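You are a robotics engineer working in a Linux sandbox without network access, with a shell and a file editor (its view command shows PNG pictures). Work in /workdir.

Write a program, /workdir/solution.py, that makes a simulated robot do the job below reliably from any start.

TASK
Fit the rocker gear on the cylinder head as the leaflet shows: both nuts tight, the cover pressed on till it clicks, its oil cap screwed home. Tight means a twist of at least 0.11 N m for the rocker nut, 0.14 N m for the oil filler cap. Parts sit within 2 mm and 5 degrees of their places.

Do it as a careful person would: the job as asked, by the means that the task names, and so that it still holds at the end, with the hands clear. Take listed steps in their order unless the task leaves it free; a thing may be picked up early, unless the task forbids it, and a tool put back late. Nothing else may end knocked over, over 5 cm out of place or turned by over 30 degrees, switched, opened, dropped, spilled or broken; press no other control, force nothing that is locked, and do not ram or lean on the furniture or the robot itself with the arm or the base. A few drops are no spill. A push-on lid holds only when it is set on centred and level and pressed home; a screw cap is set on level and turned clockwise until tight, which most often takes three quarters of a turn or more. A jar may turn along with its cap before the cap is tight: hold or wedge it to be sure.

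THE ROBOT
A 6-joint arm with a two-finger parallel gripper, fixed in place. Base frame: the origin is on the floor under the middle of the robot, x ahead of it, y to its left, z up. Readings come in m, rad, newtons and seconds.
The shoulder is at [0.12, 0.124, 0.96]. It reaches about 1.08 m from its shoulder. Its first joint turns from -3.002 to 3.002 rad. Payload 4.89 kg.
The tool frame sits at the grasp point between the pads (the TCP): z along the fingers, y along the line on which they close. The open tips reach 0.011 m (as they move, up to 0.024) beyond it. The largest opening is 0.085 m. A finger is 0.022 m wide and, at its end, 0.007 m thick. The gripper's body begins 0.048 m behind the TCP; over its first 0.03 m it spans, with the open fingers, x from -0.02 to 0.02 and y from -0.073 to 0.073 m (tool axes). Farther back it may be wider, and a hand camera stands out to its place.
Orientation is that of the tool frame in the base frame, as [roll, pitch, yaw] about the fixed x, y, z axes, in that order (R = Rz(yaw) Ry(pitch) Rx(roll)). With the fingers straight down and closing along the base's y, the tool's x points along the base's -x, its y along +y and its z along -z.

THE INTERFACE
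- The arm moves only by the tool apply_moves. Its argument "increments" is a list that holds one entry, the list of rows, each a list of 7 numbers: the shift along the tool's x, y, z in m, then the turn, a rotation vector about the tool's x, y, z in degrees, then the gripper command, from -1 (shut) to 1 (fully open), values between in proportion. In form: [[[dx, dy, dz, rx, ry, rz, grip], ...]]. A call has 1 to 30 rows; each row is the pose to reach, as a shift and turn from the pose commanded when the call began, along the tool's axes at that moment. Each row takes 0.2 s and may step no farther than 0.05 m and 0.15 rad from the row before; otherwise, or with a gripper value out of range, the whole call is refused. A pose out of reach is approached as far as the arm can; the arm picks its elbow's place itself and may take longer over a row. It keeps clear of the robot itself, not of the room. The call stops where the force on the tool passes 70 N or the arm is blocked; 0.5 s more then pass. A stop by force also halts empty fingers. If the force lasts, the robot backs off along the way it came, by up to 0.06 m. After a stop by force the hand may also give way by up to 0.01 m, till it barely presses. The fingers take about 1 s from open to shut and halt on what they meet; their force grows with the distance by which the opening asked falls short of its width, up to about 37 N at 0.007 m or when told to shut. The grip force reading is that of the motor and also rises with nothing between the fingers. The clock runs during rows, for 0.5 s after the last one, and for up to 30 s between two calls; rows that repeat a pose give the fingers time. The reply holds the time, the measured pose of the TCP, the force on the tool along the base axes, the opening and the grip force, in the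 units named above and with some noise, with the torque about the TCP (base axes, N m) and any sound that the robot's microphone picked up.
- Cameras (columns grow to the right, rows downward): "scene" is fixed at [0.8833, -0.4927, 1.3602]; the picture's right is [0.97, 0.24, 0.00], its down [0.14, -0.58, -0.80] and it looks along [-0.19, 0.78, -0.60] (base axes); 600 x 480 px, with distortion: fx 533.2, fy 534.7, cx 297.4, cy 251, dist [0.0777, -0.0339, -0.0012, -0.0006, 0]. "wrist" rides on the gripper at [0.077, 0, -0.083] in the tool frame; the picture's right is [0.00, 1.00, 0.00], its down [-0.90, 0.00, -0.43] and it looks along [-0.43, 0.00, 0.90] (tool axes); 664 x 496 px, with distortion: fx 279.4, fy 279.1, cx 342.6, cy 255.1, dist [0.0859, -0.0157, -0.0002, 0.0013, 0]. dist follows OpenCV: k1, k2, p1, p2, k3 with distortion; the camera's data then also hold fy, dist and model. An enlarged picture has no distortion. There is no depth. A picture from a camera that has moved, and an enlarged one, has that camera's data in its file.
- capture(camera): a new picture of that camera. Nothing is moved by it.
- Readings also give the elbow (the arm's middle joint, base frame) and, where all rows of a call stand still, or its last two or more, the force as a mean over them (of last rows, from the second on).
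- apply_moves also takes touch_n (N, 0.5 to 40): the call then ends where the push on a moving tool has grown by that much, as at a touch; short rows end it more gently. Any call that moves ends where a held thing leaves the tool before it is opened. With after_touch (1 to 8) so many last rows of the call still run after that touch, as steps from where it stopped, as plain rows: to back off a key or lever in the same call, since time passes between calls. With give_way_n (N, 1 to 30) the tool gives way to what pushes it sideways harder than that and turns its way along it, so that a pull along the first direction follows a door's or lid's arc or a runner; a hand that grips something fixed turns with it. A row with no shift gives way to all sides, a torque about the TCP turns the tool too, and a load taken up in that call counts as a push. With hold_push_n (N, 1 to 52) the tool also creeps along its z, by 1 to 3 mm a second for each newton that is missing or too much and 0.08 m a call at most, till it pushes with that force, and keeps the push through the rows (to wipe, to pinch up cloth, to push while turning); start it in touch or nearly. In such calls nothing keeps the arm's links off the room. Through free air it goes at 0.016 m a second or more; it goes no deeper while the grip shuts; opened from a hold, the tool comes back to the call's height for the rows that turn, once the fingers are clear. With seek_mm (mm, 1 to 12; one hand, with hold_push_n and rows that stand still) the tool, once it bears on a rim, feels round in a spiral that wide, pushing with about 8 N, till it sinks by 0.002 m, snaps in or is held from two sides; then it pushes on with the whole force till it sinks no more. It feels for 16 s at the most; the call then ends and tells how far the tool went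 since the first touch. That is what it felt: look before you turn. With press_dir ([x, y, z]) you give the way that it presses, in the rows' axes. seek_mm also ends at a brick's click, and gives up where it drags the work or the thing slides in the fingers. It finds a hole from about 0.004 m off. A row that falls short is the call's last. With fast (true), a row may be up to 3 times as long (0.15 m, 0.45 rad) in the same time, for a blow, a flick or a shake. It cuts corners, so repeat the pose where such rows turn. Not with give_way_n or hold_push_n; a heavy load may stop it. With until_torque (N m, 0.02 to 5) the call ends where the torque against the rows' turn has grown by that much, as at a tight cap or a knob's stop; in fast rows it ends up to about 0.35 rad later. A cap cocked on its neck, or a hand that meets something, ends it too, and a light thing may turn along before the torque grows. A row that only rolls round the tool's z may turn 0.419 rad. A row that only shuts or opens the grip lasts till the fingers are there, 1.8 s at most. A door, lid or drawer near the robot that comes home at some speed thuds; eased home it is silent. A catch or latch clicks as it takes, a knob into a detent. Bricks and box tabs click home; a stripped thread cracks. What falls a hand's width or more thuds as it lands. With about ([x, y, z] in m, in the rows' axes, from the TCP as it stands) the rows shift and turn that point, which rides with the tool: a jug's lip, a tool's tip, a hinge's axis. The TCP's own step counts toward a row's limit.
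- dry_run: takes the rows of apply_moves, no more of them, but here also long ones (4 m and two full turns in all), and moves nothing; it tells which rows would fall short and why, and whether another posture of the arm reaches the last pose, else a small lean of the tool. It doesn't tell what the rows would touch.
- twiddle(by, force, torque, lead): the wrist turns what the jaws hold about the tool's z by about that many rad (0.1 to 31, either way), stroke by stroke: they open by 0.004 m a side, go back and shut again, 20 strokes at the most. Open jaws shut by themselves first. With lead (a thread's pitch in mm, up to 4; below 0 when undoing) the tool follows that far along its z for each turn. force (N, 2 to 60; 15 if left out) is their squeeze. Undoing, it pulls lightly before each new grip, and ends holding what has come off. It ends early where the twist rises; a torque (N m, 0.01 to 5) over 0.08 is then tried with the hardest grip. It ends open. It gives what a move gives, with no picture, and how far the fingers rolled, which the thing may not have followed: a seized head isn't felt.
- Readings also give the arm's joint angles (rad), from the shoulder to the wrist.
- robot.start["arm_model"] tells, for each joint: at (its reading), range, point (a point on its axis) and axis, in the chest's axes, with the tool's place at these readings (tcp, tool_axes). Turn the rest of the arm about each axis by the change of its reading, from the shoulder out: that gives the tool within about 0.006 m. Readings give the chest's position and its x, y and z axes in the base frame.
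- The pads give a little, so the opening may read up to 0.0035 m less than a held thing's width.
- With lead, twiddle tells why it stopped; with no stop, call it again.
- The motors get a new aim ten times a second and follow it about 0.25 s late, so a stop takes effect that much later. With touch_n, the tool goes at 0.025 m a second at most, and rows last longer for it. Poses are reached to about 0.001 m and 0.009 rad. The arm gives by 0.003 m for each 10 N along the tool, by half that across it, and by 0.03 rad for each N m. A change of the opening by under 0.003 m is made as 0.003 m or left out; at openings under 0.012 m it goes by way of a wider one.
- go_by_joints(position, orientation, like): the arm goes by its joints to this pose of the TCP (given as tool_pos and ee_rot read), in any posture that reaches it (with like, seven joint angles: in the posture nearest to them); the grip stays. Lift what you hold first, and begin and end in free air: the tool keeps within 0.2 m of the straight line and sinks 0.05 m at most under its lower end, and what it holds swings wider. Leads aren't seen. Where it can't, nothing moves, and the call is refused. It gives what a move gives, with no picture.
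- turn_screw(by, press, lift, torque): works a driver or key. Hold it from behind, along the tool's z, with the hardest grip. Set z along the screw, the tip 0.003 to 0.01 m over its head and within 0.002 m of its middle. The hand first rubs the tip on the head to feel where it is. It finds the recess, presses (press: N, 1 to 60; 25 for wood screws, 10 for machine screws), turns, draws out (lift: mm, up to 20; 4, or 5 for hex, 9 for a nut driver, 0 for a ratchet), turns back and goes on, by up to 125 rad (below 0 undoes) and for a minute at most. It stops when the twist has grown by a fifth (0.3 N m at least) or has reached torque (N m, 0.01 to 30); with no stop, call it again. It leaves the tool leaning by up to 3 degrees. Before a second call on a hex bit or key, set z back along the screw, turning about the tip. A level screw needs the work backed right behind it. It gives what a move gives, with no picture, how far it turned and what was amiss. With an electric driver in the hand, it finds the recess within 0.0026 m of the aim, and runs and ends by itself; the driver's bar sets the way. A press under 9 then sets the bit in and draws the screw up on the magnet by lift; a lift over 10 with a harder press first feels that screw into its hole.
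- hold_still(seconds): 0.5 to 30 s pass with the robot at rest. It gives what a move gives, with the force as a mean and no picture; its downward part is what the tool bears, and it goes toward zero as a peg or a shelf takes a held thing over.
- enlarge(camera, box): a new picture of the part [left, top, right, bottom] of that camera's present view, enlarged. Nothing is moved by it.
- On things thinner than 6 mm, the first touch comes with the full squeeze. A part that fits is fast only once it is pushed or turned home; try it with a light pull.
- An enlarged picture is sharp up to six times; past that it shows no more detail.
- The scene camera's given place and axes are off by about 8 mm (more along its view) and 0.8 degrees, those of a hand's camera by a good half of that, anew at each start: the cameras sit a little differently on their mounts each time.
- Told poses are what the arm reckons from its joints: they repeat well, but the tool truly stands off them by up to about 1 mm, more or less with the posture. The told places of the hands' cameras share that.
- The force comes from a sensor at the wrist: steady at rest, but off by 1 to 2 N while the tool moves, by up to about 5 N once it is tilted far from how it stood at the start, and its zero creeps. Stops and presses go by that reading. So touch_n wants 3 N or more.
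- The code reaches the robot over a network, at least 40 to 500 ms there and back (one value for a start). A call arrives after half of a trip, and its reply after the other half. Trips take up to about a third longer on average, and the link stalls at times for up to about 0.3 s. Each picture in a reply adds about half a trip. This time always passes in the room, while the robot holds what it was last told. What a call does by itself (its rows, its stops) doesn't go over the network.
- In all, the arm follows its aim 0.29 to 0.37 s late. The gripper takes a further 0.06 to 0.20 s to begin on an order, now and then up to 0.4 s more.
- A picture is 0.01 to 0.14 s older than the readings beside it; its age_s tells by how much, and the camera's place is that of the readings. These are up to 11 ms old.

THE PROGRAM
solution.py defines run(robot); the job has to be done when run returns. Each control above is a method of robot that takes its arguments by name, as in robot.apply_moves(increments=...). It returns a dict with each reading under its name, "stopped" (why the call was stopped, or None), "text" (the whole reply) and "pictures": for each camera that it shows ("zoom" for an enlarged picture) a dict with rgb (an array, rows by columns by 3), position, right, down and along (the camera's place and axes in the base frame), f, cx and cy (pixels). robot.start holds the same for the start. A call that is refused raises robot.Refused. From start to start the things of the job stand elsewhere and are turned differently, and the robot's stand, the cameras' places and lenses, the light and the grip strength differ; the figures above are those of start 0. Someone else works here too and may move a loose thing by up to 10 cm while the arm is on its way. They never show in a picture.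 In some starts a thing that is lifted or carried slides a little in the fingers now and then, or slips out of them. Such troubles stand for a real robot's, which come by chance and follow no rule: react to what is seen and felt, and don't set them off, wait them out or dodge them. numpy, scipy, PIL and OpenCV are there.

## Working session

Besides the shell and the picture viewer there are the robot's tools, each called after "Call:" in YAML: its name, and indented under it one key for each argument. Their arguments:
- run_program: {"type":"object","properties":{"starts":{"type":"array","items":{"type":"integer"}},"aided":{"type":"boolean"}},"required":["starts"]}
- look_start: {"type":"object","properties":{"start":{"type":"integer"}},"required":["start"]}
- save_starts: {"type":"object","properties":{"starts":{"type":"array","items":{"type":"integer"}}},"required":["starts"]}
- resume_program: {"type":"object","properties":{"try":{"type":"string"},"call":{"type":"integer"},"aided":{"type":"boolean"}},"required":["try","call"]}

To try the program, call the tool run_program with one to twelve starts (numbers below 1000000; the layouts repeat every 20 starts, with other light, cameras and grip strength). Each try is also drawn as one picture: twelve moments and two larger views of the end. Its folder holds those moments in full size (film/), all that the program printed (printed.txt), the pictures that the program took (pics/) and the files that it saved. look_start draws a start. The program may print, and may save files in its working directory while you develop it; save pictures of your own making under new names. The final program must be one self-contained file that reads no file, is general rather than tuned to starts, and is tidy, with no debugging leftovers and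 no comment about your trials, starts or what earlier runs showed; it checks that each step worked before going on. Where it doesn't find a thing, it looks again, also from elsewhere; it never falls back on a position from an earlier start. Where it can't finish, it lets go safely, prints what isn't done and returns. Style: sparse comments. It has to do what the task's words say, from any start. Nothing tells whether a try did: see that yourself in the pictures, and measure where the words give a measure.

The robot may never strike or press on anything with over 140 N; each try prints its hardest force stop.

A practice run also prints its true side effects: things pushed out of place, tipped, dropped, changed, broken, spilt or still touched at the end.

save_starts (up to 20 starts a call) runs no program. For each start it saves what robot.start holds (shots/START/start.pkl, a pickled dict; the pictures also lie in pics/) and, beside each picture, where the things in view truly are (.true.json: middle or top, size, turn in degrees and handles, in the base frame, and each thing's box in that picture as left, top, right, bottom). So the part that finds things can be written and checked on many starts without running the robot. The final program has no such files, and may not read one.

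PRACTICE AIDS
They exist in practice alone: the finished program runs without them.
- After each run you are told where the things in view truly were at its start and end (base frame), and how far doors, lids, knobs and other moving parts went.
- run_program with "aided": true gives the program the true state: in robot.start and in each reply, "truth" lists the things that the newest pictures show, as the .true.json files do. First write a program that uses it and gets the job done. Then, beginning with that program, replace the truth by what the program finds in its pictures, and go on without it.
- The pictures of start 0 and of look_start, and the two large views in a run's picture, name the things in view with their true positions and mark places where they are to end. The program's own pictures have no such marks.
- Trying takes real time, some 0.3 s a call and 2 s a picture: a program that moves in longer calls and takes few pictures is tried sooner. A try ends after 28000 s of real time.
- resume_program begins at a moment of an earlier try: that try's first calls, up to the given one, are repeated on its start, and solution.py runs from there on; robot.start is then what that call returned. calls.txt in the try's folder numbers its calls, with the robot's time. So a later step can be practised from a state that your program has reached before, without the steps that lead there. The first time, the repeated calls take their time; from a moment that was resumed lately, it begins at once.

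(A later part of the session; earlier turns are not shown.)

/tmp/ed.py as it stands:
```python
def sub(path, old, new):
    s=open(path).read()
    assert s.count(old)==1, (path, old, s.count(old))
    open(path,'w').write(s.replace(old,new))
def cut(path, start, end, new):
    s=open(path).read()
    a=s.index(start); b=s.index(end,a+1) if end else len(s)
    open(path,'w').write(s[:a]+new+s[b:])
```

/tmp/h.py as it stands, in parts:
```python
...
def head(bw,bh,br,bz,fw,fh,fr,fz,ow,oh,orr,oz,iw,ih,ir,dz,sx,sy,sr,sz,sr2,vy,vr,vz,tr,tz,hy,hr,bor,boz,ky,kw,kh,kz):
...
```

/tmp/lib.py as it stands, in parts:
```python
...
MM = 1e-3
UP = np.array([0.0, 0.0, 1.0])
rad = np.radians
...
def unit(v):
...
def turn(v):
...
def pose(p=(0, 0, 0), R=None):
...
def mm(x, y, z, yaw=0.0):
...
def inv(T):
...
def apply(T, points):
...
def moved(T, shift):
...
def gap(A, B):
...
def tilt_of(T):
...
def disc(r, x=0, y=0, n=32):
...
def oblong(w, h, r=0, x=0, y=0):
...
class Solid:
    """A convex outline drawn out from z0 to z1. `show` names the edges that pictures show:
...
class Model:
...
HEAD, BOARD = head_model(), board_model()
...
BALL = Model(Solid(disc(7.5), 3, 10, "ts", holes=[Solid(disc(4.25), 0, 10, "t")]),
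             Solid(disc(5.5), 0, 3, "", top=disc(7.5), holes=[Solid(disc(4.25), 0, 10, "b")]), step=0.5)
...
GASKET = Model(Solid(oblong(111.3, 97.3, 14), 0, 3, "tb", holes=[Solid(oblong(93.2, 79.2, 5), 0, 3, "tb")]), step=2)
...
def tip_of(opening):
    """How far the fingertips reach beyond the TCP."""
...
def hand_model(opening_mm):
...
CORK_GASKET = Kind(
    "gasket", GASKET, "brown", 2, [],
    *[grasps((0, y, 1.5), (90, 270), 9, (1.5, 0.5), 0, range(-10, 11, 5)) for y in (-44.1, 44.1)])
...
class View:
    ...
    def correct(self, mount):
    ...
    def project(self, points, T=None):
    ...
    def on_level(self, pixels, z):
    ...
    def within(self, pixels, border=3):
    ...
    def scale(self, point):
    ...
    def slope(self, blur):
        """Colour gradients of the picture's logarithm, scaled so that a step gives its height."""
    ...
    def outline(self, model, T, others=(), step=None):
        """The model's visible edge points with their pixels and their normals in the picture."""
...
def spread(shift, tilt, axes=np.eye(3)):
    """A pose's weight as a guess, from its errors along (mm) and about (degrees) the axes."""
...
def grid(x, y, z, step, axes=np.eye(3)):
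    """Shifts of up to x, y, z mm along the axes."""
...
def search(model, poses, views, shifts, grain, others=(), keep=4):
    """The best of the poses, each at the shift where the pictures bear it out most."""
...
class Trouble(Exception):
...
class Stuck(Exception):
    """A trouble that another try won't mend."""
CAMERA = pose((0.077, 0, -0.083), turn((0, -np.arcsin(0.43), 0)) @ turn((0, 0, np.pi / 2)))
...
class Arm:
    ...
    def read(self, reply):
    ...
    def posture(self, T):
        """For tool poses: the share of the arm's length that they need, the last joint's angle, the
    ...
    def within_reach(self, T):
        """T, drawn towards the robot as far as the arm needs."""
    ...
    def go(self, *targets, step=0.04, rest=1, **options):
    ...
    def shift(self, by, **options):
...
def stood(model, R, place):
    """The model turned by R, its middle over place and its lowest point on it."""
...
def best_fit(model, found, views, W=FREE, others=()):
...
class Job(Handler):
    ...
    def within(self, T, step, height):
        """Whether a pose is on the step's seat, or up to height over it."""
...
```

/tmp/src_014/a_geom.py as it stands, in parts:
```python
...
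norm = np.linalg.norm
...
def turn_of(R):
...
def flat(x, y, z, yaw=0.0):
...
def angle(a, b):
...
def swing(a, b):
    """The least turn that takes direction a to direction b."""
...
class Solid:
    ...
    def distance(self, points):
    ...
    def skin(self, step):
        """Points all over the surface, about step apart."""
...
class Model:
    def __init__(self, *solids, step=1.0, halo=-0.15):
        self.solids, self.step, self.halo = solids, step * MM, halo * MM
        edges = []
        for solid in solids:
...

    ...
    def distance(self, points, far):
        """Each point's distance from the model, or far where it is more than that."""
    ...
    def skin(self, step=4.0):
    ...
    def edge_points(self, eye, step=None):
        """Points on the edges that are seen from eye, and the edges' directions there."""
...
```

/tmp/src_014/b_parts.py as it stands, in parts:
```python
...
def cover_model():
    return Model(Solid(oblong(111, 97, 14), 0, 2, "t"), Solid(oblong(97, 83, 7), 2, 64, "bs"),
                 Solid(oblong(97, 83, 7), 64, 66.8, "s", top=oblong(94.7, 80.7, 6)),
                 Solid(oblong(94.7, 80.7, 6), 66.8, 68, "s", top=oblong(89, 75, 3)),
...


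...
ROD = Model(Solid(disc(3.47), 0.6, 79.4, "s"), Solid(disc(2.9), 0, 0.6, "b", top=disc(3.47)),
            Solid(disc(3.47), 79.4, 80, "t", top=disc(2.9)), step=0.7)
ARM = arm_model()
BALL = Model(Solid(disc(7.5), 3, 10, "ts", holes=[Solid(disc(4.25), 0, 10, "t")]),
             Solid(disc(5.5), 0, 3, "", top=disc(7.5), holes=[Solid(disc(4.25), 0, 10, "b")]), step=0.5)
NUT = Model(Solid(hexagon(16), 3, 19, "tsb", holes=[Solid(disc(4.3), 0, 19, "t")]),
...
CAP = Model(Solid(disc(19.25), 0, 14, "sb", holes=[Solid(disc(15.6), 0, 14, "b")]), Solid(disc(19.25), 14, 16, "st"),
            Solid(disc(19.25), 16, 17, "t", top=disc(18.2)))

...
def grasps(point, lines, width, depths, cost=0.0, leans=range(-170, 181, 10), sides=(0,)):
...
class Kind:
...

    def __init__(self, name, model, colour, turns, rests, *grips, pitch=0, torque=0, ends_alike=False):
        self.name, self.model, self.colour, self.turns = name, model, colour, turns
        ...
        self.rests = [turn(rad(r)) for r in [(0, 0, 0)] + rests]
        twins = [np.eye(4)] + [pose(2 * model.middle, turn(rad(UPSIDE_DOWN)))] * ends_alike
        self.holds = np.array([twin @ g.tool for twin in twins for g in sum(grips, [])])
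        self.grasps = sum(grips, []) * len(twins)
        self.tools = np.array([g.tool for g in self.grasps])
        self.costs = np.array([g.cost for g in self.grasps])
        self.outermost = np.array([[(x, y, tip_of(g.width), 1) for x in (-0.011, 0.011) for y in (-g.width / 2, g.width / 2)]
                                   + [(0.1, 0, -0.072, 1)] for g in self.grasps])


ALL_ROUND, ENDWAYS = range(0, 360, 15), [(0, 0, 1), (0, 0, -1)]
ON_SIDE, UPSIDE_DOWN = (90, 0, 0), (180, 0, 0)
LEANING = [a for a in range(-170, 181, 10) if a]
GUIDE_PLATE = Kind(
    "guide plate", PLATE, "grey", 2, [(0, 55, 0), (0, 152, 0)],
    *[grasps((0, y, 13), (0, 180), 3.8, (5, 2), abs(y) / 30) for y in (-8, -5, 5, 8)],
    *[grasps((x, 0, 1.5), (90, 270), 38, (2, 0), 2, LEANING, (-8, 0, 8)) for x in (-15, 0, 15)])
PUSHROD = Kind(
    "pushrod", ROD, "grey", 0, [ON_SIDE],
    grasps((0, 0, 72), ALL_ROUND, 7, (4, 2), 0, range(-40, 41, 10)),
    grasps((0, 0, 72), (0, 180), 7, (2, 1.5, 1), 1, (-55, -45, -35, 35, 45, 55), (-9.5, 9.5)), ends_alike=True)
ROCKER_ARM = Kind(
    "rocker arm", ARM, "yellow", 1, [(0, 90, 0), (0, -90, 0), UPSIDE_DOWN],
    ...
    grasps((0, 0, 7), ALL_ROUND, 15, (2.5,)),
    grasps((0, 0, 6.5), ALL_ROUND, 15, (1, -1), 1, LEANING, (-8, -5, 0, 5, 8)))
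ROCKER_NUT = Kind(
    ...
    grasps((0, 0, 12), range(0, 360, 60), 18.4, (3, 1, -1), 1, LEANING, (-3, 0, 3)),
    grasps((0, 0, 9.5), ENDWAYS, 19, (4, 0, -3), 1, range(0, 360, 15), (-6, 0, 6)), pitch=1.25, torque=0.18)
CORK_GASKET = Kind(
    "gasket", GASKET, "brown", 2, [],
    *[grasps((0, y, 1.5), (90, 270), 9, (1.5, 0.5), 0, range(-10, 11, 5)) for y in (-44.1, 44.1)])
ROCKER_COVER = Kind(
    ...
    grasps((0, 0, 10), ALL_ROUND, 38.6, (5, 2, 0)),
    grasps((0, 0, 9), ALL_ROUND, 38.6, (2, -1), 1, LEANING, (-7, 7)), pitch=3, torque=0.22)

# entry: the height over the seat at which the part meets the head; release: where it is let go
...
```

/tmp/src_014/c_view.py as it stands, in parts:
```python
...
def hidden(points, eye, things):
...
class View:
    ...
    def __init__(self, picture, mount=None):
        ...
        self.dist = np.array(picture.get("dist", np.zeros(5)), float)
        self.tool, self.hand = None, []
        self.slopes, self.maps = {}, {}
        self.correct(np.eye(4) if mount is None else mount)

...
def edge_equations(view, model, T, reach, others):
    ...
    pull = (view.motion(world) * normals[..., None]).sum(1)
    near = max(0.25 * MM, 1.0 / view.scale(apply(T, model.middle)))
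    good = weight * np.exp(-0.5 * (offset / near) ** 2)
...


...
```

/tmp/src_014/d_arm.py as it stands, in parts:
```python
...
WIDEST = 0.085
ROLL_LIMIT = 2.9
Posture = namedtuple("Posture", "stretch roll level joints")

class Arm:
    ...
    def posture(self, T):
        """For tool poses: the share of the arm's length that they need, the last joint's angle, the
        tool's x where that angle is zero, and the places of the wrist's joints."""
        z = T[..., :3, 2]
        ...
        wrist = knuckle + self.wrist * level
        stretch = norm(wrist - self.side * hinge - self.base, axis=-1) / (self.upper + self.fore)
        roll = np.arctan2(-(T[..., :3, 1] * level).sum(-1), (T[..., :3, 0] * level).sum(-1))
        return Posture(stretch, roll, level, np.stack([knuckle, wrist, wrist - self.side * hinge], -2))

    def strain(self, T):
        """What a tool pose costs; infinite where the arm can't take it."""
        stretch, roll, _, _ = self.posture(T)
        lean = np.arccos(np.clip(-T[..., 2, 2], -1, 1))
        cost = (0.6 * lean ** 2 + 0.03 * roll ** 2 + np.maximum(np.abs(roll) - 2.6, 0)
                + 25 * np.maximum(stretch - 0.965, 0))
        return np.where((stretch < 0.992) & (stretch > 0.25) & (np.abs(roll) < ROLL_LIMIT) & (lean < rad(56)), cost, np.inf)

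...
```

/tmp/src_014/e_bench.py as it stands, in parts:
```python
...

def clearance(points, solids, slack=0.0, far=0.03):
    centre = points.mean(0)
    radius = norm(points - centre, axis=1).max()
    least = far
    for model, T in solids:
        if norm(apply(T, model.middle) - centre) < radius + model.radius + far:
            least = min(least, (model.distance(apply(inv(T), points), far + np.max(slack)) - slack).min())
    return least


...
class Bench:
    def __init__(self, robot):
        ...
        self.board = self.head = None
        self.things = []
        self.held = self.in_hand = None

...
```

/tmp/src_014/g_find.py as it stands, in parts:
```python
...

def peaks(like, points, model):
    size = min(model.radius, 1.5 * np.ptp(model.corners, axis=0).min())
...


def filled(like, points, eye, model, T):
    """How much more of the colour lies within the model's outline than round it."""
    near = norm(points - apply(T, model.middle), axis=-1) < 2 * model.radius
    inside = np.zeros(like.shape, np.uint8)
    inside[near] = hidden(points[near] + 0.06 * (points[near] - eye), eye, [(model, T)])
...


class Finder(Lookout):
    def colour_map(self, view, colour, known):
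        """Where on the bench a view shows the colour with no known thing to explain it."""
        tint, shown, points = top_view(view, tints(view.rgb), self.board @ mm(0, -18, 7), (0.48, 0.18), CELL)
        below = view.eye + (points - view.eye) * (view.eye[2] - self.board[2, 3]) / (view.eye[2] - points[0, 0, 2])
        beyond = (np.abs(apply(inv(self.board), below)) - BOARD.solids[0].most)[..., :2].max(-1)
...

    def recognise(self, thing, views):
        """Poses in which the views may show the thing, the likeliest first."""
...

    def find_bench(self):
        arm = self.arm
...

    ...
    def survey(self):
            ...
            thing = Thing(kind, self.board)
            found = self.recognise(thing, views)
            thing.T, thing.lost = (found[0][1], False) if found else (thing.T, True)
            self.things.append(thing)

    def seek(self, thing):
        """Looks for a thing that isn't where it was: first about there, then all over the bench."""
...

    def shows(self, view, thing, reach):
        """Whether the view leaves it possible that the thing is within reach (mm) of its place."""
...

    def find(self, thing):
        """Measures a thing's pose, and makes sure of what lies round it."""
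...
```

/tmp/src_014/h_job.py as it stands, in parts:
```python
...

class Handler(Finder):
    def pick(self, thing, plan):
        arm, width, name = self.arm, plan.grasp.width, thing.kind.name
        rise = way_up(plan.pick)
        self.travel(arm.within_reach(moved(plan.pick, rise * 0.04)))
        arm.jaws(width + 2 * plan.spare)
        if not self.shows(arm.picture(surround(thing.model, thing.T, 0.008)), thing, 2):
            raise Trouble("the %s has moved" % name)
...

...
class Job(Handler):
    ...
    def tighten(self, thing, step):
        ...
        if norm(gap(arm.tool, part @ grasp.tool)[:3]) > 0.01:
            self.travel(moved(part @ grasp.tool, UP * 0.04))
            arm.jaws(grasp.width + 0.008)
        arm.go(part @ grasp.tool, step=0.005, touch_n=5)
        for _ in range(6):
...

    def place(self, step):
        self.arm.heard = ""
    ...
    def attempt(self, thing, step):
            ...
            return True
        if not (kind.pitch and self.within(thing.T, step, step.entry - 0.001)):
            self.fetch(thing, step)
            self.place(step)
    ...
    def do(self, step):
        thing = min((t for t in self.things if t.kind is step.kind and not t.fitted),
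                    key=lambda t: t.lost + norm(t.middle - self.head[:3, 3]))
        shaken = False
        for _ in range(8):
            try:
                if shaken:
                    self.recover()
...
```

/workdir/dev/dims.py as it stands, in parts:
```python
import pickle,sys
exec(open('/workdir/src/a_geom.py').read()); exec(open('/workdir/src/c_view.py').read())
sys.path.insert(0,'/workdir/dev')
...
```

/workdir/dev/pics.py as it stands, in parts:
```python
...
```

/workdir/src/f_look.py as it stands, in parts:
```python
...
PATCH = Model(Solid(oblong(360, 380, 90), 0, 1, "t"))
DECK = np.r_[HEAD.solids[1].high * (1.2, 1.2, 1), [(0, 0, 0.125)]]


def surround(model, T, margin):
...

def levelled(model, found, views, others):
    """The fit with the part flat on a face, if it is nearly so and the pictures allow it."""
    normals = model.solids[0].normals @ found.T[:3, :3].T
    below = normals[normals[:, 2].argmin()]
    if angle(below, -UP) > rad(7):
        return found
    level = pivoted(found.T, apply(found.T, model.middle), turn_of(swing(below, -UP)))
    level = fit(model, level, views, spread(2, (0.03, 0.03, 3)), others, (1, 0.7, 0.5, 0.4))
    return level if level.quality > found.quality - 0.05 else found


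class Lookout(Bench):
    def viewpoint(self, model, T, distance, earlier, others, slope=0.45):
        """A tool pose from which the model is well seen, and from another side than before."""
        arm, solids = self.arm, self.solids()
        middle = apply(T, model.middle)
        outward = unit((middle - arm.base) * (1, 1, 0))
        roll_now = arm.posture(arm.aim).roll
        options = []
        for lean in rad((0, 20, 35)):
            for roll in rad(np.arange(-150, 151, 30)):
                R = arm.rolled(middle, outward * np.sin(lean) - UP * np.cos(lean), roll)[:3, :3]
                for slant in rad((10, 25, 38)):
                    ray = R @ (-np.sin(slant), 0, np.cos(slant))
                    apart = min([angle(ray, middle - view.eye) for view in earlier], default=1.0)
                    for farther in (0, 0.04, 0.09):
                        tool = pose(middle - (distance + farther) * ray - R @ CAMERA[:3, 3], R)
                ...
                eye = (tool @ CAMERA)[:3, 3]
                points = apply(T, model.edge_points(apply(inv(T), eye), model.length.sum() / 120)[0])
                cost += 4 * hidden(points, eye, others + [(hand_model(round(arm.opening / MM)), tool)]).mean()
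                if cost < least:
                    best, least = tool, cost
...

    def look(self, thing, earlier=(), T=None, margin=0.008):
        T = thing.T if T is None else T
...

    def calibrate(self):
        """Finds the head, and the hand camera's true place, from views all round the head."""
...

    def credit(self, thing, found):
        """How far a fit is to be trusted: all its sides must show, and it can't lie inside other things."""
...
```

View /tmp/a.jpg

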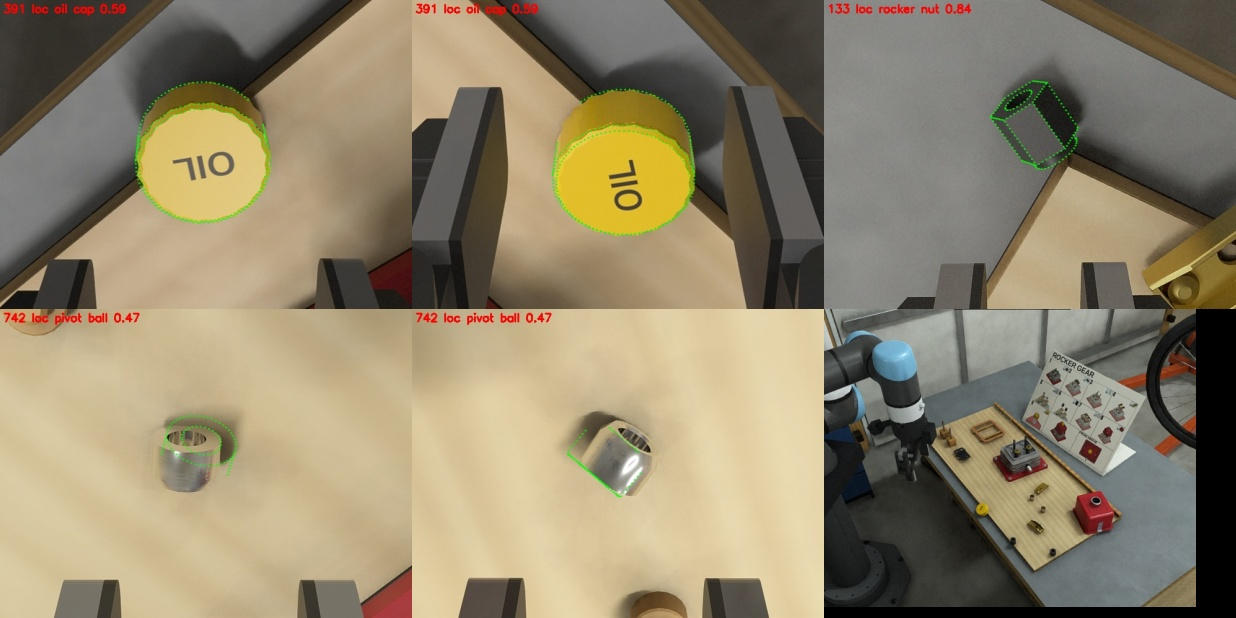

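```bash
cd /workdir; sed -n 144,147p runs/013_start44/log.txt | cut -c1-200; sed -n 160,166p runs/013_start44/calls.txt; cat > /tmp/x.py <<'E'
exec(open('dev/off.py').read())
job=offline_job('runs/013_start44/cp_1.pkl'); arm=job.arm
def upper(T):
    P=arm.posture(T); w=P.joints[2]-arm.base
    hinge=unit(P.joints[1]-P.joints[2]); out=np.cross(hinge,UP)
    r,z=w@out,w[2]; d=np.hypot(r,z)
    a=np.arctan2(z,r)+np.arccos(np.clip((arm.upper**2+d*d-arm.fore**2)/(2*arm.upper*d),-1,1))
    return 90-np.degrees(a), np.degrees(np.arctan2(out[1],out[0]))
print('start', upper(arm.tool), arm.base, arm.upper, arm.fore)
import collections
for run in ['013_start44']+['014_start%d'%s for s in (48,49,50,51,52,53,54,57)]:
    out=[]
    for f in sorted(glob.glob('runs/%s/pics/*.json'%run), key=lambda f:int(os.path.basename(f).split('_')[0])):
        if 'true' in f or 'scene' in f: continue
        d=json.load(open(f)); T=pose(d['position'],np.array([d['right'],d['down'],d['along']]).T)@inv(CAMERA)
        out.append((int(os.path.basename(f).split('_')[0]),*upper(T),*T[:3,3]))
    out=np.array(out)
    if '44' in run: print(out[(out[:,0]>183)&(out[:,0]<200)])
    print(run,'upper arm lean (fwd +) min',np.sort(out[:,1])[:5].round(), 'heading %.0f..%.0f'%(out[:,2].min(),out[:,2].max()))
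E
python3 /tmp/x.py
```

```text
[159 461s] PRINT the arm was stopped: stopped in row 3: the arm was blocked (upper arm on something outside); the commanded pose is now the measured one; trying again
[160 461s]   . apply_moves {} F [ 0.1  0.5 -0.9] Mz 0.000 o 14.9 g 0 hardest press of base, trunk or arm so far: 110 N | stops so far: 2
[161 463s]   . apply_moves {} F [ 0.  -0.3 -0.1] Mz 0.030 o 14.9 g 0 hardest press of base, trunk or arm so far: 110 N | stops so far: 2
[162 468s] recognise pushrod 0.82 0.53 (417.22 147.15 -8.69 | 84.5 -1.0 -34.3) true-est [-557.3  295.2   43.2] yaw -66.0 tilt 0 cpu 1.5
160 463.3 s apply_moves
161 467.8 s apply_moves
162 467.9 s enlarge
163 472.7 s apply_moves
164 472.7 s enlarge
165 475.7 s apply_moves
166 475.8 s enlarge
start (np.float64(1.4554772967890273), np.float64(-37.126730612001744)) [0.06 0.   0.96] 0.42503448623739737 0.3919815616581066
[[185.     7.74 -23.23   0.53  -0.02   0.86]
 [187.    60.79  -9.63   0.93  -0.01   0.85]
 [189.    46.06 -12.24   0.86  -0.01   0.82]
 [195.    30.36 -11.61   0.84  -0.01   1.03]
 [197.    69.9   -9.24   1.03  -0.01   0.86]
 [199.    61.34 -10.56   0.93  -0.03   0.85]]
013_start44 upper arm lean (fwd +) min [-24. -14. -13.  -7.  -6.] heading -37..38
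014_start48 upper arm lean (fwd +) min [ 9. 10. 13. 13. 16.] heading 28..90
014_start49 upper arm lean (fwd +) min [ 4.  5.  8. 12. 15.] heading -26..29
014_start50 upper arm lean (fwd +) min [11. 16. 16. 17. 24.] heading -13..39
014_start51 upper arm lean (fwd +) min [12. 16. 16. 17. 17.] heading -39..39
014_start52 upper arm lean (fwd +) min [-3. -3. -2. -0.  3.] heading -19..25
014_start53 upper arm lean (fwd +) min [1. 5. 6. 7. 9.] heading -60..3
014_start54 upper arm lean (fwd +) min [ 6. 13. 13. 14. 15.] heading 9..80
014_start57 upper arm lean (fwd +) min [-10.   6.   7.   7.   9.] heading -96..-1
```

```bash
cd /workdir; cat >> dev/off.py <<'E'


def canned(job, run, call, opening=15):
    view = load(picfile(run, call))
    view.told = moved(view.told, -job.arm.bias)
    view.tool = view.told @ inv(CAMERA)
    view.hand = [(hand_model(opening), view.tool)]
    view.correct(job.arm.mount)
    return view


def crop(view, items, point, half, size=420, gamma=0.7):
    u, v = view.project(point[None])[0]
    h = half * view.scale(point)
    k = size / (2 * h)
    img = cv2.warpAffine((255 * (view.rgb[..., ::-1] / 255.0) ** gamma).astype(np.uint8), np.array([[k, 0, -k * (u - h)], [0, k, -k * (v - h)]]), (size, size), flags=cv2.INTER_CUBIC)
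    for n, (model, T, *others) in enumerate(items):
        _, px, _ = view.outline(model, T, others[0] if others else (), max(model.step * 0.5, 9 / k / view.scale(point)))
        for a, b in (px - (u - h, v - h)) * k:
            cv2.circle(img, (int(a * 16), int(b * 16)), 14, ((0, 255, 0), (255, 0, 255), (255, 255, 0))[n % 3], -1, cv2.LINE_AA, 4)
    return img
E
cat > /tmp/x.py <<'E'
exec(open('dev/off.py').read())
job=offline_job('runs/013_start44/cp_6.pkl')
vs=[canned(job,'013_start44',c,23) for c in (740,742)]
mid=apply(job.board,np.array([103.8,-15.3,8.5])*MM)+np.array([2.6,.5,-2])*MM
hole=[Solid(disc(4.25), 0, 10, "tb")]
B2=Model(Solid(disc(7.5), 5, 10, "ts", holes=[Solid(disc(4.25), 0, 10, "t")]),
         Solid(disc(6.9), 2.2, 5, "s", top=disc(7.5), holes=[Solid(disc(4.25), 0, 10, "")]),
         Solid(disc(5.4), 0, 2.2, "sb", top=disc(6.9), holes=[Solid(disc(4.25), 0, 10, "b")]), step=0.5)
ims=[]
for M in (BALL,B2):
    poses=[stood(M,turn((0,0,rad(a)))@turn(rad((90,0,0))),np.r_[mid[:2],job.board[2,3]]) for a in range(0,360,12)]
    s=search(M,poses,vs,grid(4,4,2,0.7),0.7,[],4)
    print([round(a,2) for a,_ in s])
    f=best_fit(M,s,vs,spread(3,10)); print(f.quality,f.weakest,(apply(f.T,M.middle)-mid)*1e3,np.degrees(tilt_of(f.T)))
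    for v in vs:
        print('  ',[round(a,2) for a,_ in search(M,poses,[v],grid(12,12,0,1),1.0,[],3)], round(search(M,[f.T],[v],grid(1,1,0,1),1.0,[],3)[0][0],2), v.scale(mid)/1e3)
    ims+=[crop(v,[(M,f.T)],mid,0.013,330) for v in vs]
cv2.imwrite('/tmp/a.jpg',np.hstack(ims))
E
python3 /tmp/x.py
```

```text
[np.float32(0.35), np.float32(0.3), np.float32(0.29), np.float32(0.28)]
0.657407421475911 0.5033734526268557 [0.15 0.7  0.52] 90.30967479393814
   [np.float32(0.37), np.float32(0.35), np.float32(0.33)] 0.33 7.402283517604235
   [np.float32(0.41), np.float32(0.39), np.float32(0.38)] 0.43 7.3894812258789795
[np.float32(0.36), np.float32(0.31), np.float32(0.31), np.float32(0.29)]
0.595506406152549 0.419497246185345 [0.08 0.83 0.27] 90.56872001576315
   [np.float32(0.36), np.float32(0.35), np.float32(0.34)] 0.33 7.402283517604235
   [np.float32(0.42), np.float32(0.38), np.float32(0.38)] 0.42 7.3894812258789795
```

View /tmp/a.jpg

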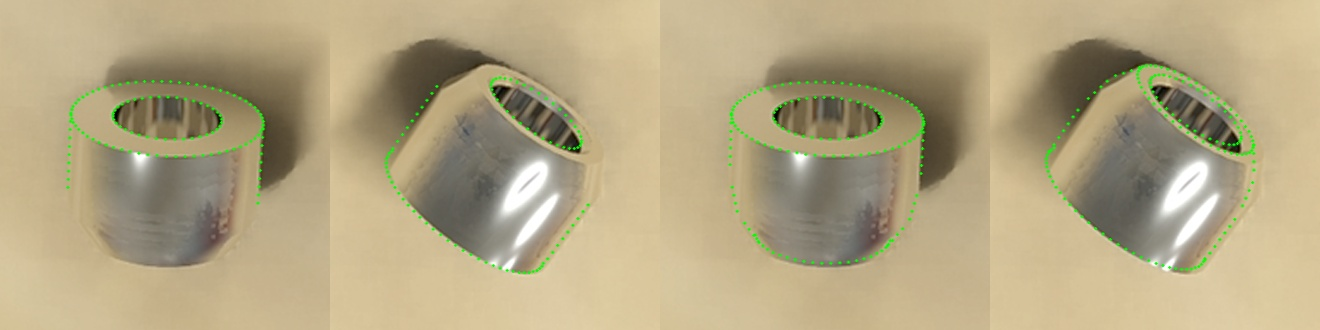

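```bash
cd /workdir
python3 - <<'E'
exec(open('/tmp/ed.py').read())
# ---- geometry and parts
sub('src/a_geom.py','''    def __init__(self, *solids, step=1.0, halo=-0.15):
        self.solids, self.step, self.halo = solids, step * MM, halo * MM
''','''    """step: the spacing of edge points; halo: how much more it hides; rough: how far its true edges stray."""

    def __init__(self, *solids, step=1.0, halo=-0.15, rough=0.25):
        self.solids, self.step, self.halo, self.rough = solids, step * MM, halo * MM, rough * MM
''')
sub('src/b_parts.py','''Solid(disc(5.5), 0, 3, "", top=disc(7.5), holes=[Solid(disc(4.25), 0, 10, "b")]), step=0.5)''','''Solid(disc(5.5), 0, 3, "b", top=disc(7.5), holes=[Solid(disc(4.25), 0, 10, "b")]), step=0.5, rough=0.3)''')
sub('src/b_parts.py','''Solid(disc(19.25), 16, 17, "t", top=disc(18.2)))''','''Solid(disc(19.25), 16, 17, "t", top=disc(18.2)), rough=0.5)''')
sub('src/b_parts.py','''Solid(disc(3.47), 79.4, 80, "t", top=disc(2.9)), step=0.7)''','''Solid(disc(3.47), 79.4, 80, "t", top=disc(2.9)), step=0.7, rough=0.3)''')
sub('src/b_parts.py','''(-55, -45, -35, 35, 45, 55), (-9.5, 9.5)), ends_alike=True)''','''(-55, -45, -35, 35, 45, 55), (-9.5, 9.5)),
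    *[grasps((0, 0, z), (0, 180), 7, (2, 1), 2, (-90, -75, -60, 60, 75, 90)) for z in (44, 56, 68, 80)], ends_alike=True)''')
sub('src/b_parts.py','''LEANING, (-8, -5, 0, 5, 8)))''','''LEANING, (-8, -5, 0, 5, 8)),
    grasps((0, 0, 5), ENDWAYS, 10, (3, 0), 2, ALL_ROUND, (-6, 0, 6)))''')
sub('src/b_parts.py','''(4, 0, -3), 1, range(0, 360, 15), (-6, 0, 6))''','''(4, 0, -3), 1, ALL_ROUND, (-6, 0, 6))''')
sub('src/b_parts.py','''    *[grasps((0, y, 1.5), (90, 270), 9, (1.5, 0.5), 0, range(-10, 11, 5)) for y in (-44.1, 44.1)])''',
'''    *[grasps((x, y, 1.5), (90, 270), 9, (1.5, 0.5), abs(x) / 20, SLIGHTLY) for x in (-25, 0, 25) for y in (-44.1, 44.1)],
    *[grasps((x, y, 1.5), (0, 180), 9, (1.5, 0.5), 1 + abs(y) / 20, SLIGHTLY) for x in (-51.1, 51.1) for y in (-18, 0, 18)],
    ends_alike=True)''')
sub('src/b_parts.py','''LEANING = [a for a in range(-170, 181, 10) if a]''','''LEANING, SLIGHTLY = [a for a in range(-170, 181, 10) if a], (-25, -10, -5, 0, 5, 10, 25)''')
sub('src/b_parts.py','''LEANING, (-7, 7)), pitch=3''','''LEANING, (-7, 7)),
    grasps((0, 0, 8.5), ENDWAYS, 17, (8, 2), 2, ALL_ROUND), pitch=3''')
sub('src/b_parts.py','''    def __init__(self, name, model, colour, turns''','''    def __init__(self, name, model, colour, turns''')
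sub('src/b_parts.py','''        twins = [np.eye(4)] + [pose(2 * model.middle, turn(rad(UPSIDE_DOWN)))] * ends_alike
        self.holds = np.array([twin @ g.tool for twin in twins for g in sum(grips, [])])
        self.grasps = sum(grips, []) * len(twins)
''','''        self.twins = [np.eye(4)] + [pose(2 * model.middle, turn(rad(UPSIDE_DOWN)))] * ends_alike
        self.holds = np.array([twin @ g.tool for twin in self.twins for g in sum(grips, [])])
        self.grasps = sum(grips, []) * len(self.twins)
''')
sub('src/b_parts.py','''for g in self.grasps])


ALL_ROUND''','''for g in self.grasps])

    @lru_cache(None)
    def tumbles(self):
        """Turns spread evenly over all the ways in which the part can lie."""
        step = rad(9 if self.model.radius > 0.03 and not self.turns else 18)
        spins = np.arange(0, 2 * np.pi / self.turns - 0.1, step) if self.turns else [0]
        return [turn(UP * heading) @ turn((tilt, 0, 0)) @ turn(UP * (spin - heading))
                for tilt in np.arange(0, np.pi / len(self.twins) + 0.01, step)
                for heading in np.linspace(0, 2 * np.pi, max(round(2 * np.pi * np.sin(tilt) / step), 1), endpoint=False)
                for spin in spins]


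ALL_ROUND''')
# ---- view
sub('src/c_view.py','near = max(0.25 * MM, 1.0 / view.scale','near = max(model.rough, 1.0 / view.scale')
sub('src/c_view.py','''        self.tool, self.hand = None, []
''','''        self.tool, self.framed, self.hand = None, None, []
''')
# ---- arm
sub('src/d_arm.py','"stretch roll level joints"','"stretch rear roll level joints"')
sub('src/d_arm.py','''        """For tool poses: the share of the arm's length that they need, the last joint's angle, the
        tool's x where that angle is zero, and the places of the wrist's joints."""''','''        """For tool poses: the share of the arm's length that they need, how far the upper arm leans back,
        the last joint's angle, the tool's x where that angle is zero, and the places of the wrist's joints."""''')
sub('src/d_arm.py','''        stretch = norm(wrist - self.side * hinge - self.base, axis=-1) / (self.upper + self.fore)
''','''        d = wrist - self.side * hinge - self.base
        span = norm(d, axis=-1)
        bend = np.arccos(np.clip((self.upper ** 2 + span ** 2 - self.fore ** 2) / (2 * self.upper * span), -1, 1))
        rear = bend - np.arctan2((d * np.cross(hinge, UP)).sum(-1), d[..., 2])
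''')
sub('src/d_arm.py','''        return Posture(stretch, roll, level, np.stack([knuckle, wrist, wrist - self.side * hinge], -2))''',
'''        return Posture(span / (self.upper + self.fore), rear, roll, level, np.stack([knuckle, wrist, d + self.base], -2))''')
sub('src/d_arm.py','''        stretch, roll, _, _ = self.posture(T)''','''        stretch, rear, roll, _, _ = self.posture(T)''')
sub('src/d_arm.py','''                + 25 * np.maximum(stretch - 0.965, 0))
        return np.where((stretch < 0.992) & (stretch > 0.25) & ''','''                + 25 * np.maximum(stretch - 0.965, 0) + 5 * np.maximum(rear, 0))
        return np.where((stretch < 0.992) & (rear < rad(10)) & ''')
sub('src/d_arm.py','''        view.tool = view.told @ inv(CAMERA)
''','''        view.tool, view.framed = view.told @ inv(CAMERA), points
''')
# ---- bench
sub('src/e_bench.py','''def clearance(points, solids, slack=0.0, far=0.03):
    centre = points.mean(0)
    radius = norm(points - centre, axis=1).max()
    least = far
    for model, T in solids:
        if norm(apply(T, model.middle) - centre) < radius + model.radius + far:
            least = min(least, (model.distance(apply(inv(T), points), far + np.max(slack)) - slack).min())
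    return least
''','''def distances(points, solids, far=0.03):
    centre = points.mean(0)
    radius = norm(points - centre, axis=1).max()
    least = np.full(len(points), far)
    for model, T in solids:
        if norm(apply(T, model.middle) - centre) < radius + model.radius + far:
            least = np.minimum(least, model.distance(apply(inv(T), points), far))
    return least


def clearance(points, solids, slack=0.0):
    return (distances(points, solids, 0.03 + np.max(slack)) - slack).min()
''')
# ---- look
cut('src/f_look.py','def levelled(','def levelled(' if False else 'class Lookout','''def levelled(model, found, views, others):
    """The fit with the part flat on a face, if it is nearly so and the pictures allow it."""
    normals = model.solids[0].normals @ found.T[:3, :3].T
    below = normals[normals[:, 2].argmin()]
    if angle(below, -UP) > rad(7):
        return found
    level = pivoted(found.T, apply(found.T, model.middle), turn_of(swing(below, -UP)))
    level = fit(model, level, views, spread(2, (0.03, 0.03, 3)), others, (1, 0.7, 0.5, 0.4))
    return level if level.quality > found.quality - 0.05 else found


def swayed(model, T, degrees):
    return [pivoted(T, apply(T, model.middle), by) for by in grid(1, 1, 1, 1) / MM * rad(degrees)]


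def narrowed(model, found, views, shifts, grain, others, keep):
    """The best of the found poses, after trying each turned a little every way."""
    found = [search(model, swayed(model, T, 6), views, shifts, grain, others, 1)[0] for _, T in found]
    return sorted(found, key=lambda f: -f[0])[:keep]


def tumbled(kind, middle):
    return [pose(middle - R @ kind.model.middle, R) for R in kind.tumbles()]


''')
sub('src/f_look.py','''                points = apply(T, model.edge_points(apply(inv(T), eye), model.length.sum() / 120)[0])
                cost += 4 * hidden(points, eye, others + [(hand_model(round(arm.opening / MM)), tool)]).mean()
''','''                points, ways = model.edge_points(apply(inv(T), eye), model.length.sum() / 120)
                end_on = np.abs(ways @ T[:3, :3].T @ unit(middle - eye)) > 0.93
                cost += 4 * (end_on | hidden(apply(T, points), eye, others + [(hand_model(round(arm.opening / MM)), tool)])).mean()
''')
cut('src/f_look.py','    def look(self','    def calibrate','''    def look(self, thing, earlier=(), margin=0.012):
        self.travel(self.viewpoint(thing.model, thing.T, 0.22, earlier, self.solids(thing)))
        return self.arm.picture(surround(thing.model, thing.T, margin))

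    def view_from(self, tool, points):
        self.travel(tool)
        if self.arm.grip < 1:
            self.arm.jaws(WIDEST)
        return self.arm.picture(points)

    def overview(self, place, earlier=()):
        x, y, _ = apply(inv(self.board), place)
        T = self.board @ flat(np.clip(x, -0.36, 0.36), np.clip(y, -0.12, 0.08), 0)
        return self.view_from(self.viewpoint(PATCH, T, 0.4, earlier, [], 0), apply(T, PATCH.corners))

''')
cut('src/f_look.py','    def credit(',None,'''    def credit(self, thing, found, views):
        """How far a fit is to be trusted: enough of it must show, on all sides, and it must rest on
        something without lying inside it."""
        model, solids = thing.model, self.solids(thing)
        room = distances(apply(found.T, model.skin()), solids)
        sunk, afloat = np.sqrt(np.mean(np.maximum(-room - 0.001, 0) ** 2)), max(room.min() - 0.003, 0)
        shown = np.mean([len(v.outline(model, found.T, solids[1:])[0]) / len(model.edge_points(apply(inv(found.T), v.eye))[0])
                         for v in views])
        return 0.6 * found.quality + 0.4 * found.weakest - 300 * sunk - 30 * afloat - 2 * max(0.35 - shown, 0)

    def best_of(self, thing, found, views):
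        """The most trusted fit that comes of the found poses, and its credit."""
        model, others = thing.model, self.solids(thing)[1:]
        reaches = [r for r in (3, 2) if r * MM < 0.12 * model.radius] + [1.4, 1, 0.7, 0.5, 0.4]
        fits = [levelled(model, fit(model, T, views, spread(5, 10), others, reaches), views, others) for _, T in found]
        return max(((self.credit(thing, f, views), f.T) for f in fits), key=lambda f: f[0])

    def locate(self, thing, guesses=(), needed=SURE):
        """Measures a part's pose from two sides, in doubt from three. Returns whether it is about
        where it was taken to be."""
        kind, model, others = thing.kind, thing.model, self.solids(thing)[1:]
        views = [self.look(thing, margin=0.018)]
        views.append(self.look(thing, views, 0.018))
        found = search(model, [thing.T, *guesses], views, grid(12, 12, 12, (1, 1, 1.5)), 1.0, others, 2)
        for rest in thing.rests:
            found += search(model, self.restings(kind, thing.middle, rest), views, grid(12, 12, 1, 1), 1.0, others, 2)
        credit, T = self.best_of(thing, [(0, thing.T)] + found, views)
        if credit < SURE:
            views.append(self.look(thing, views, 0.022))
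            poses = tumbled(kind, thing.middle) if model.radius < 0.03 else swayed(model, thing.T, 14) + swayed(model, T, 14)
            found = search(model, poses + list(guesses), views, grid(14, 14, 24, 2), 1.8, others, 8) + found
            found = narrowed(model, found, views, grid(3, 3, 3, 1), 1.0, others, 6)
            credit, T = self.best_of(thing, [(0, T)] + found, views)
        if credit < needed:
            return False
        T = max((T @ twin for twin in kind.twins), key=lambda P: P[2, 2])
        if not kind.turns and 0.1 < tilt_of(T) < 3:
            T = T @ flat(0, 0, 0, np.arctan2(-T[2, 0], T[2, 1]))
        thing.T, thing.lost = T, False
        return True
''')
sub('src/f_look.py','''[(0, 0, 0.125)]]
''','''[(0, 0, 0.125)]]
SURE, LIKELY = 0.62, 0.42
''')
E
grep -n "self.look(\|\.look(" src/*.py
```

```text
src/f_look.py:172:        views = [self.look(thing, margin=0.018)]
src/f_look.py:173:        views.append(self.look(thing, views, 0.018))
src/f_look.py:179:            views.append(self.look(thing, views, 0.022))
src/h_job.py:243:                views.append(self.look(thing, views, margin=0.012))
```

```bash
cd /workdir; python3 - <<'E'
exec(open('/tmp/ed.py').read())
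sub('src/b_parts.py','''    return Model(Solid(oblong(111, 97, 14), 0, 2, "t"), Solid(oblong(97, 83, 7), 2, 64, "bs"),
''','''    hollow = [Solid(oblong(93.4, 79.4, 5), 0, 64, "")]
    return Model(Solid(oblong(111, 97, 14), 0, 2, "t", holes=hollow), Solid(oblong(97, 83, 7), 2, 64, "bs", holes=hollow),
''')
cut('src/g_find.py','def peaks(','def filled(','''def bulk(model):
    return min(model.radius, 1.5 * np.ptp(model.corners, axis=0).min())


def peaks(like, points, model):
    like, places = cv2.GaussianBlur(like, (0, 0), 0.45 * bulk(model) / CELL), []
    while len(places) < 5 and like.max() > 0.12:
        places.append(points[np.unravel_index(like.argmax(), like.shape)])
        like[norm(points - places[-1], axis=-1) < 0.9 * model.radius + 0.006] = 0
    return places


''')
sub('src/g_find.py','''    near = norm(points - apply(T, model.middle), axis=-1) < 2 * model.radius
''','''    near = norm(np.cross(points - eye, unit(apply(T, model.middle) - eye)), axis=-1) < 2 * model.radius
''')
sub('src/g_find.py','''class Finder(Lookout):
    def colour_map(self, view, colour, known):
        """Where on the bench a view shows the colour with no known thing to explain it."""
        tint, shown, points = top_view(view, tints(view.rgb), self.board @ mm(0, -18, 7), (0.48, 0.18), CELL)
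''','''def changes(view, before, level):
    """For each pixel, how surely the view differs from an earlier one from the same place."""
    pixels = np.stack(np.meshgrid(*map(np.arange, view.size)), -1)
    there = before.project(view.on_level(pixels, level)).reshape(pixels.shape).astype(np.float32)
    now, then = tints(view.rgb, 1.2), cv2.remap(tints(before.rgb, 1.2), there, None, cv2.INTER_LINEAR)
    then += np.median(now - then, (0, 1))
    off = np.maximum(now - cv2.dilate(then, np.ones((3, 3))), cv2.erode(then, np.ones((3, 3))) - now).clip(0)
    return ramp(norm(off * (2, 2, 1), axis=-1), 0.04, 0.12).astype(np.float32) * before.within(there)


def first_hit(eye, point, solids):
    way = np.linspace(eye, point + 0.1 * (point - eye), 200)
    return way[np.argmax(distances(way, solids) < 0.001)]


class Finder(Lookout):
    def on_bench(self, view, image):
        return top_view(view, image, self.board @ mm(0, -18, 7), (0.48, 0.2), CELL)

    def colour_map(self, view, colour, known):
        """Where on the bench a view shows the colour with no known thing to explain it."""
        tint, shown, points = self.on_bench(view, tints(view.rgb))
''')
cut('src/g_find.py','    def recognise(','    def find_bench','''    def candidates(self, thing, view, like, points, anyhow=False):
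        """Scored sets of poses, one for each peak of like; anyhow: not only flat on the bench."""
        kind, model, known = thing.kind, thing.model, self.solids(thing)
        reach, grain = (model.radius - 0.6 * bulk(model)) / MM + 5, np.clip(model.radius / MM / 25, 1.0, 2.5)
        for place in peaks(like, points, model):
            place = first_hit(view.eye, place, known) + unit(view.eye - place) * 0.007 if anyhow else place
            poses = [T for rest in thing.rests for T in self.restings(kind, place, rest)]
            poses = search(model, poses, [view], grid(reach, reach, 0, grain), grain, known[1:], 12)
            poses = [(score, T) for score, T in poses if clearance(apply(T, model.skin()), known[1:]) > -0.004][:3]
            if anyhow:
                loose = search(model, tumbled(kind, place + UP * 0.15 * model.radius), [view],
                               grid(reach, reach, 0, 1.6 * grain), 1.6 * grain, (), 6)
                poses += narrowed(model, loose, [view], grid(4, 4, 12, (grain, grain, 6)), grain, (), 3)
            fits = [best_fit(model, [found], [view], spread((5, 5, 1), 5), known[1:]) for found in poses]
            scores = [0.6 * f.quality + 0.4 * f.weakest + filled(like, points, view.eye, model, f.T) for f in fits]
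            if max(scores, default=0) > 0.5:
                yield max(scores), [fits[k].T for k in np.argsort(scores)[::-1]]

    def by_colour(self, thing, view):
        return list(self.candidates(thing, view, *self.colour_map(view, thing.kind.colour, self.solids(thing)[1:])))

    def by_change(self, thing, before, had):
        """Takes an earlier picture again and looks only at what is new in it; the thing was then at had."""
        view = self.view_from(before.tool, before.framed)
        new = changes(view, before, self.board[2, 3] + 0.03)
        new[tuple(view.outline(thing.model, had, self.solids(thing)[1:], 0.5 * MM)[1].round().astype(int).T[::-1])] = 1
        keep = cv2.GaussianBlur(cv2.dilate(new, np.ones((9, 9))), (0, 0), 2)[..., None]
        view.rgb = keep * view.rgb + (1 - keep) * cv2.GaussianBlur(view.rgb, (0, 0), 8)
        edges = ramp(norm(np.dstack(view.slope(0.8)), axis=-1), 0.1, 0.3).astype(np.float32)
        like, shown, points = self.on_bench(view, cv2.dilate(new * edges, np.ones((5, 5))))
        return list(self.candidates(thing, view, like * shown, points, True))

''')
sub('src/g_find.py','''            found = self.recognise(thing, views)
            thing.T, thing.lost = (found[0][1], False) if found else (thing.T, True)
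''','''            score, poses = max((f for view in views for f in self.by_colour(thing, view)),
                               key=lambda f: f[0], default=(0, [thing.T]))
            thing.T, thing.lost = poses[0], score < 0.9
''')
cut('src/g_find.py','    def seek(','    def shows(','''    def sightings(self, thing):
        """Candidates for a lost thing, look after look: first what has changed, then its colour about
        where it was, then all over the bench, then all that from other sides."""
        near, seen = thing.middle, {}
        yield sum((self.by_change(thing, view, had) for view, owner, had in self.references if owner is thing), [])
        places = [near] + sorted(self.tiles(), key=lambda place: norm(place - near))
        for k in 2 * list(range(len(places))):
            if k in seen:
                thing.rests = thing.kind.rests
            seen[k] = [self.overview(places[k], seen.get(k, ()))]
            yield self.by_colour(thing, seen[k][0])

    def seek(self, thing):
        last, tried = thing.T, []
        thing.lost = True
        for found in self.sightings(thing):
            for score, (thing.T, *guesses) in sorted(found, key=lambda f: -f[0])[:3]:
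                if sum(norm(thing.middle - place) < 0.015 for place in tried) < 1 + (score > 1):
                    tried.append(thing.middle)
                    if self.locate(thing, guesses, LIKELY if score > 0.9 else SURE):
                        return True
        thing.T = last
        return False

''')
cut('src/g_find.py','    def find(self',None,'''    def look_round(self, thing):
        """Makes sure of what lies round a thing, and keeps the picture in case the thing gets lost."""
        view = self.overview(thing.middle)
        self.references[1:] = [(view, thing, thing.T)]
        for other in self.things:
            if not (other is thing or other.fitted or other.lost) and norm(other.middle - thing.middle) < 0.2:
                self.shows(view, other, 3) or self.locate(other) or self.seek(other)

    def find(self, thing):
        if not thing.lost:
            self.look_round(thing)
            if self.locate(thing):
                return
        elif not thing.fallen or not self.locate(thing):
            pass
        if not self.seek(thing):
            raise Stuck("the %s isn't to be found" % thing.kind.name)
        self.look_round(thing)
''')
E
```

```text
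(no output)
```

```bash
cd /workdir; python3 - <<'E'
exec(open('/tmp/ed.py').read())
cut('src/g_find.py','    def look_round(self',None,'''    def remembered(self, place):
        """An overview; the first two of a step are kept, to tell later what has changed."""
        view = self.overview(place)
        if len(self.references) < 2:
            self.references.append((view, {t: t.T for t in self.things}))
        return view

    def look_round(self, thing):
        view = self.remembered(thing.middle)
        for other in self.things:
            if not (other is thing or other.fitted or other.lost) and norm(other.middle - thing.middle) < 0.2:
                self.shows(view, other, 3) or self.locate(other) or self.seek(other)

    def find(self, thing):
        """Measures a thing's pose, and makes sure of what lies round it."""
        self.look_round(thing)
        if thing.lost or not self.locate(thing):
            if not self.seek(thing):
                raise Stuck("the %s isn't to be found" % thing.kind.name)
            self.look_round(thing)
''')
sub('src/g_find.py','''(self.by_change(thing, view, had) for view, owner, had in self.references if owner is thing)''','''(self.by_change(thing, view, had[thing]) for view, had in self.references)''')
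sub('src/e_bench.py','''        self.things = []
''','''        self.things, self.references = [], []
''')
sub('src/h_job.py','''        self.travel(arm.within_reach(moved(plan.pick, rise * 0.04)))
        arm.jaws(width + 2 * plan.spare)
''','''        self.approach(moved(plan.pick, rise * 0.04), width + 2 * plan.spare)
''')
sub('src/h_job.py','''            self.travel(moved(part @ grasp.tool, UP * 0.04))
            arm.jaws(grasp.width + 0.008)
''','''            self.approach(moved(part @ grasp.tool, UP * 0.04), grasp.width + 0.008)
''')
sub('src/h_job.py','''class Handler(Finder):
''','''class Handler(Finder):
    def approach(self, tool, opening):
        self.arm.jaws(opening)
        self.travel(self.arm.within_reach(tool))

''')
sub('src/h_job.py','''    def place(self, step):''','''    def nudge_gasket(self, thing):
        """Where the gasket hangs on the rim, pushes it in from the side on which it overhangs the deck."""
        arm, solids, half = self.arm, self.solids(thing), HEAD.solids[1].most[:2]
        ring = apply(inv(self.head) @ thing.T, GASKET.skin())
        outward = max(np.r_[np.eye(2), -np.eye(2)], key=lambda n: (ring[:, :2] @ n).max() - half @ np.abs(n))
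        over = np.maximum(ring[:, :2] @ outward - half @ np.abs(outward), 1e-9)
        spot = np.average(ring[:, :2], 0, over ** 3) * (1 - np.abs(outward)) + outward * (half + 0.011)
        tips = apply(self.head, np.r_[spot, 0.054])
        outward = self.head[:3, :2] @ outward
        tools = [pose(tips + UP * tip_of(0), np.c_[x, np.cross(-UP, x), -UP]) for x in (outward, -outward)]
        start = min((moved(T, outward * (over.max() + 0.005)) for T in tools), key=arm.strain)
        if np.isinf(arm.strain(start)) or self.room_to_grip(start, 0, 0, solids) < 0.001:
            raise Trouble("the gasket's edge can't be reached")
        self.approach(moved(start, UP * 0.04), 0)
        if arm.go(start, step=0.005, touch_n=5):
            raise Trouble("the fingers met something beside the gasket")
        arm.shift(-outward * (over.max() + 0.0065), step=0.001, touch_n=4)
        arm.shift(outward * 0.005, step=0.005)

    def place(self, step):''')
sub('src/h_job.py','''        if not (kind.pitch and self.within(thing.T, step, step.entry - 0.001)):
''','''        off = gap(nearest_seat(kind, self.head @ step.seat, thing.T), thing.T)
        if kind is CORK_GASKET and norm(off[:2]) < 0.014 and off[2] < 0.025 and norm(off[3:]) < rad(20):
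            self.nudge_gasket(thing)
        elif not (kind.pitch and self.within(thing.T, step, step.entry - 0.001)):
''')
sub('src/h_job.py','''        thing = min((t for t in self.things if t.kind is step.kind and not t.fitted),
                    key=lambda t: t.lost + norm(t.middle - self.head[:3, 3]))
        shaken = False
''','''        thing = min((t for t in self.things if t.kind is step.kind and not t.fitted),
                    key=lambda t: t.lost + norm(t.middle - self.head[:3, 3]))
        self.references = []
        self.remembered(self.head[:3, 3])
        shaken = False
''')
sub('src/h_job.py','''self.look(thing, views, margin=0.012)''','''self.look(thing, views)''')
E
sed -n '/def seated/,/def recover/p' src/h_job.py
```

```text
    def seated(self, thing, step):
        """Whether the part is seen in its place. Its pose is left as it was seen."""
        kind, others = thing.kind, self.solids(thing)[2:]
        seat = thing.T = nearest_seat(kind, self.head @ step.seat, thing.T)
        poses = spun(seat, 72)[:12] if kind is ROCKER_NUT else [seat]
        views = [self.arm.picture(surround(thing.model, seat, 0.012))]
        for needed in (0.5, 0.4, 0.35):
            found = search(thing.model, poses, views, grid(0, 0, 10, 0.7) + UP * 0.008, 0.8, others, 2)
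            found = best_fit(thing.model, found, views, spread((0.7, 0.7, 4), 3), others)
            if found.quality > needed and self.within(found.T, step, 0.0015):
                thing.T = found.T
                return True
            if len(views) < 3:
                views.append(self.look(thing, views))
        thing.T = found.T
        return False

    def recover(self):
```

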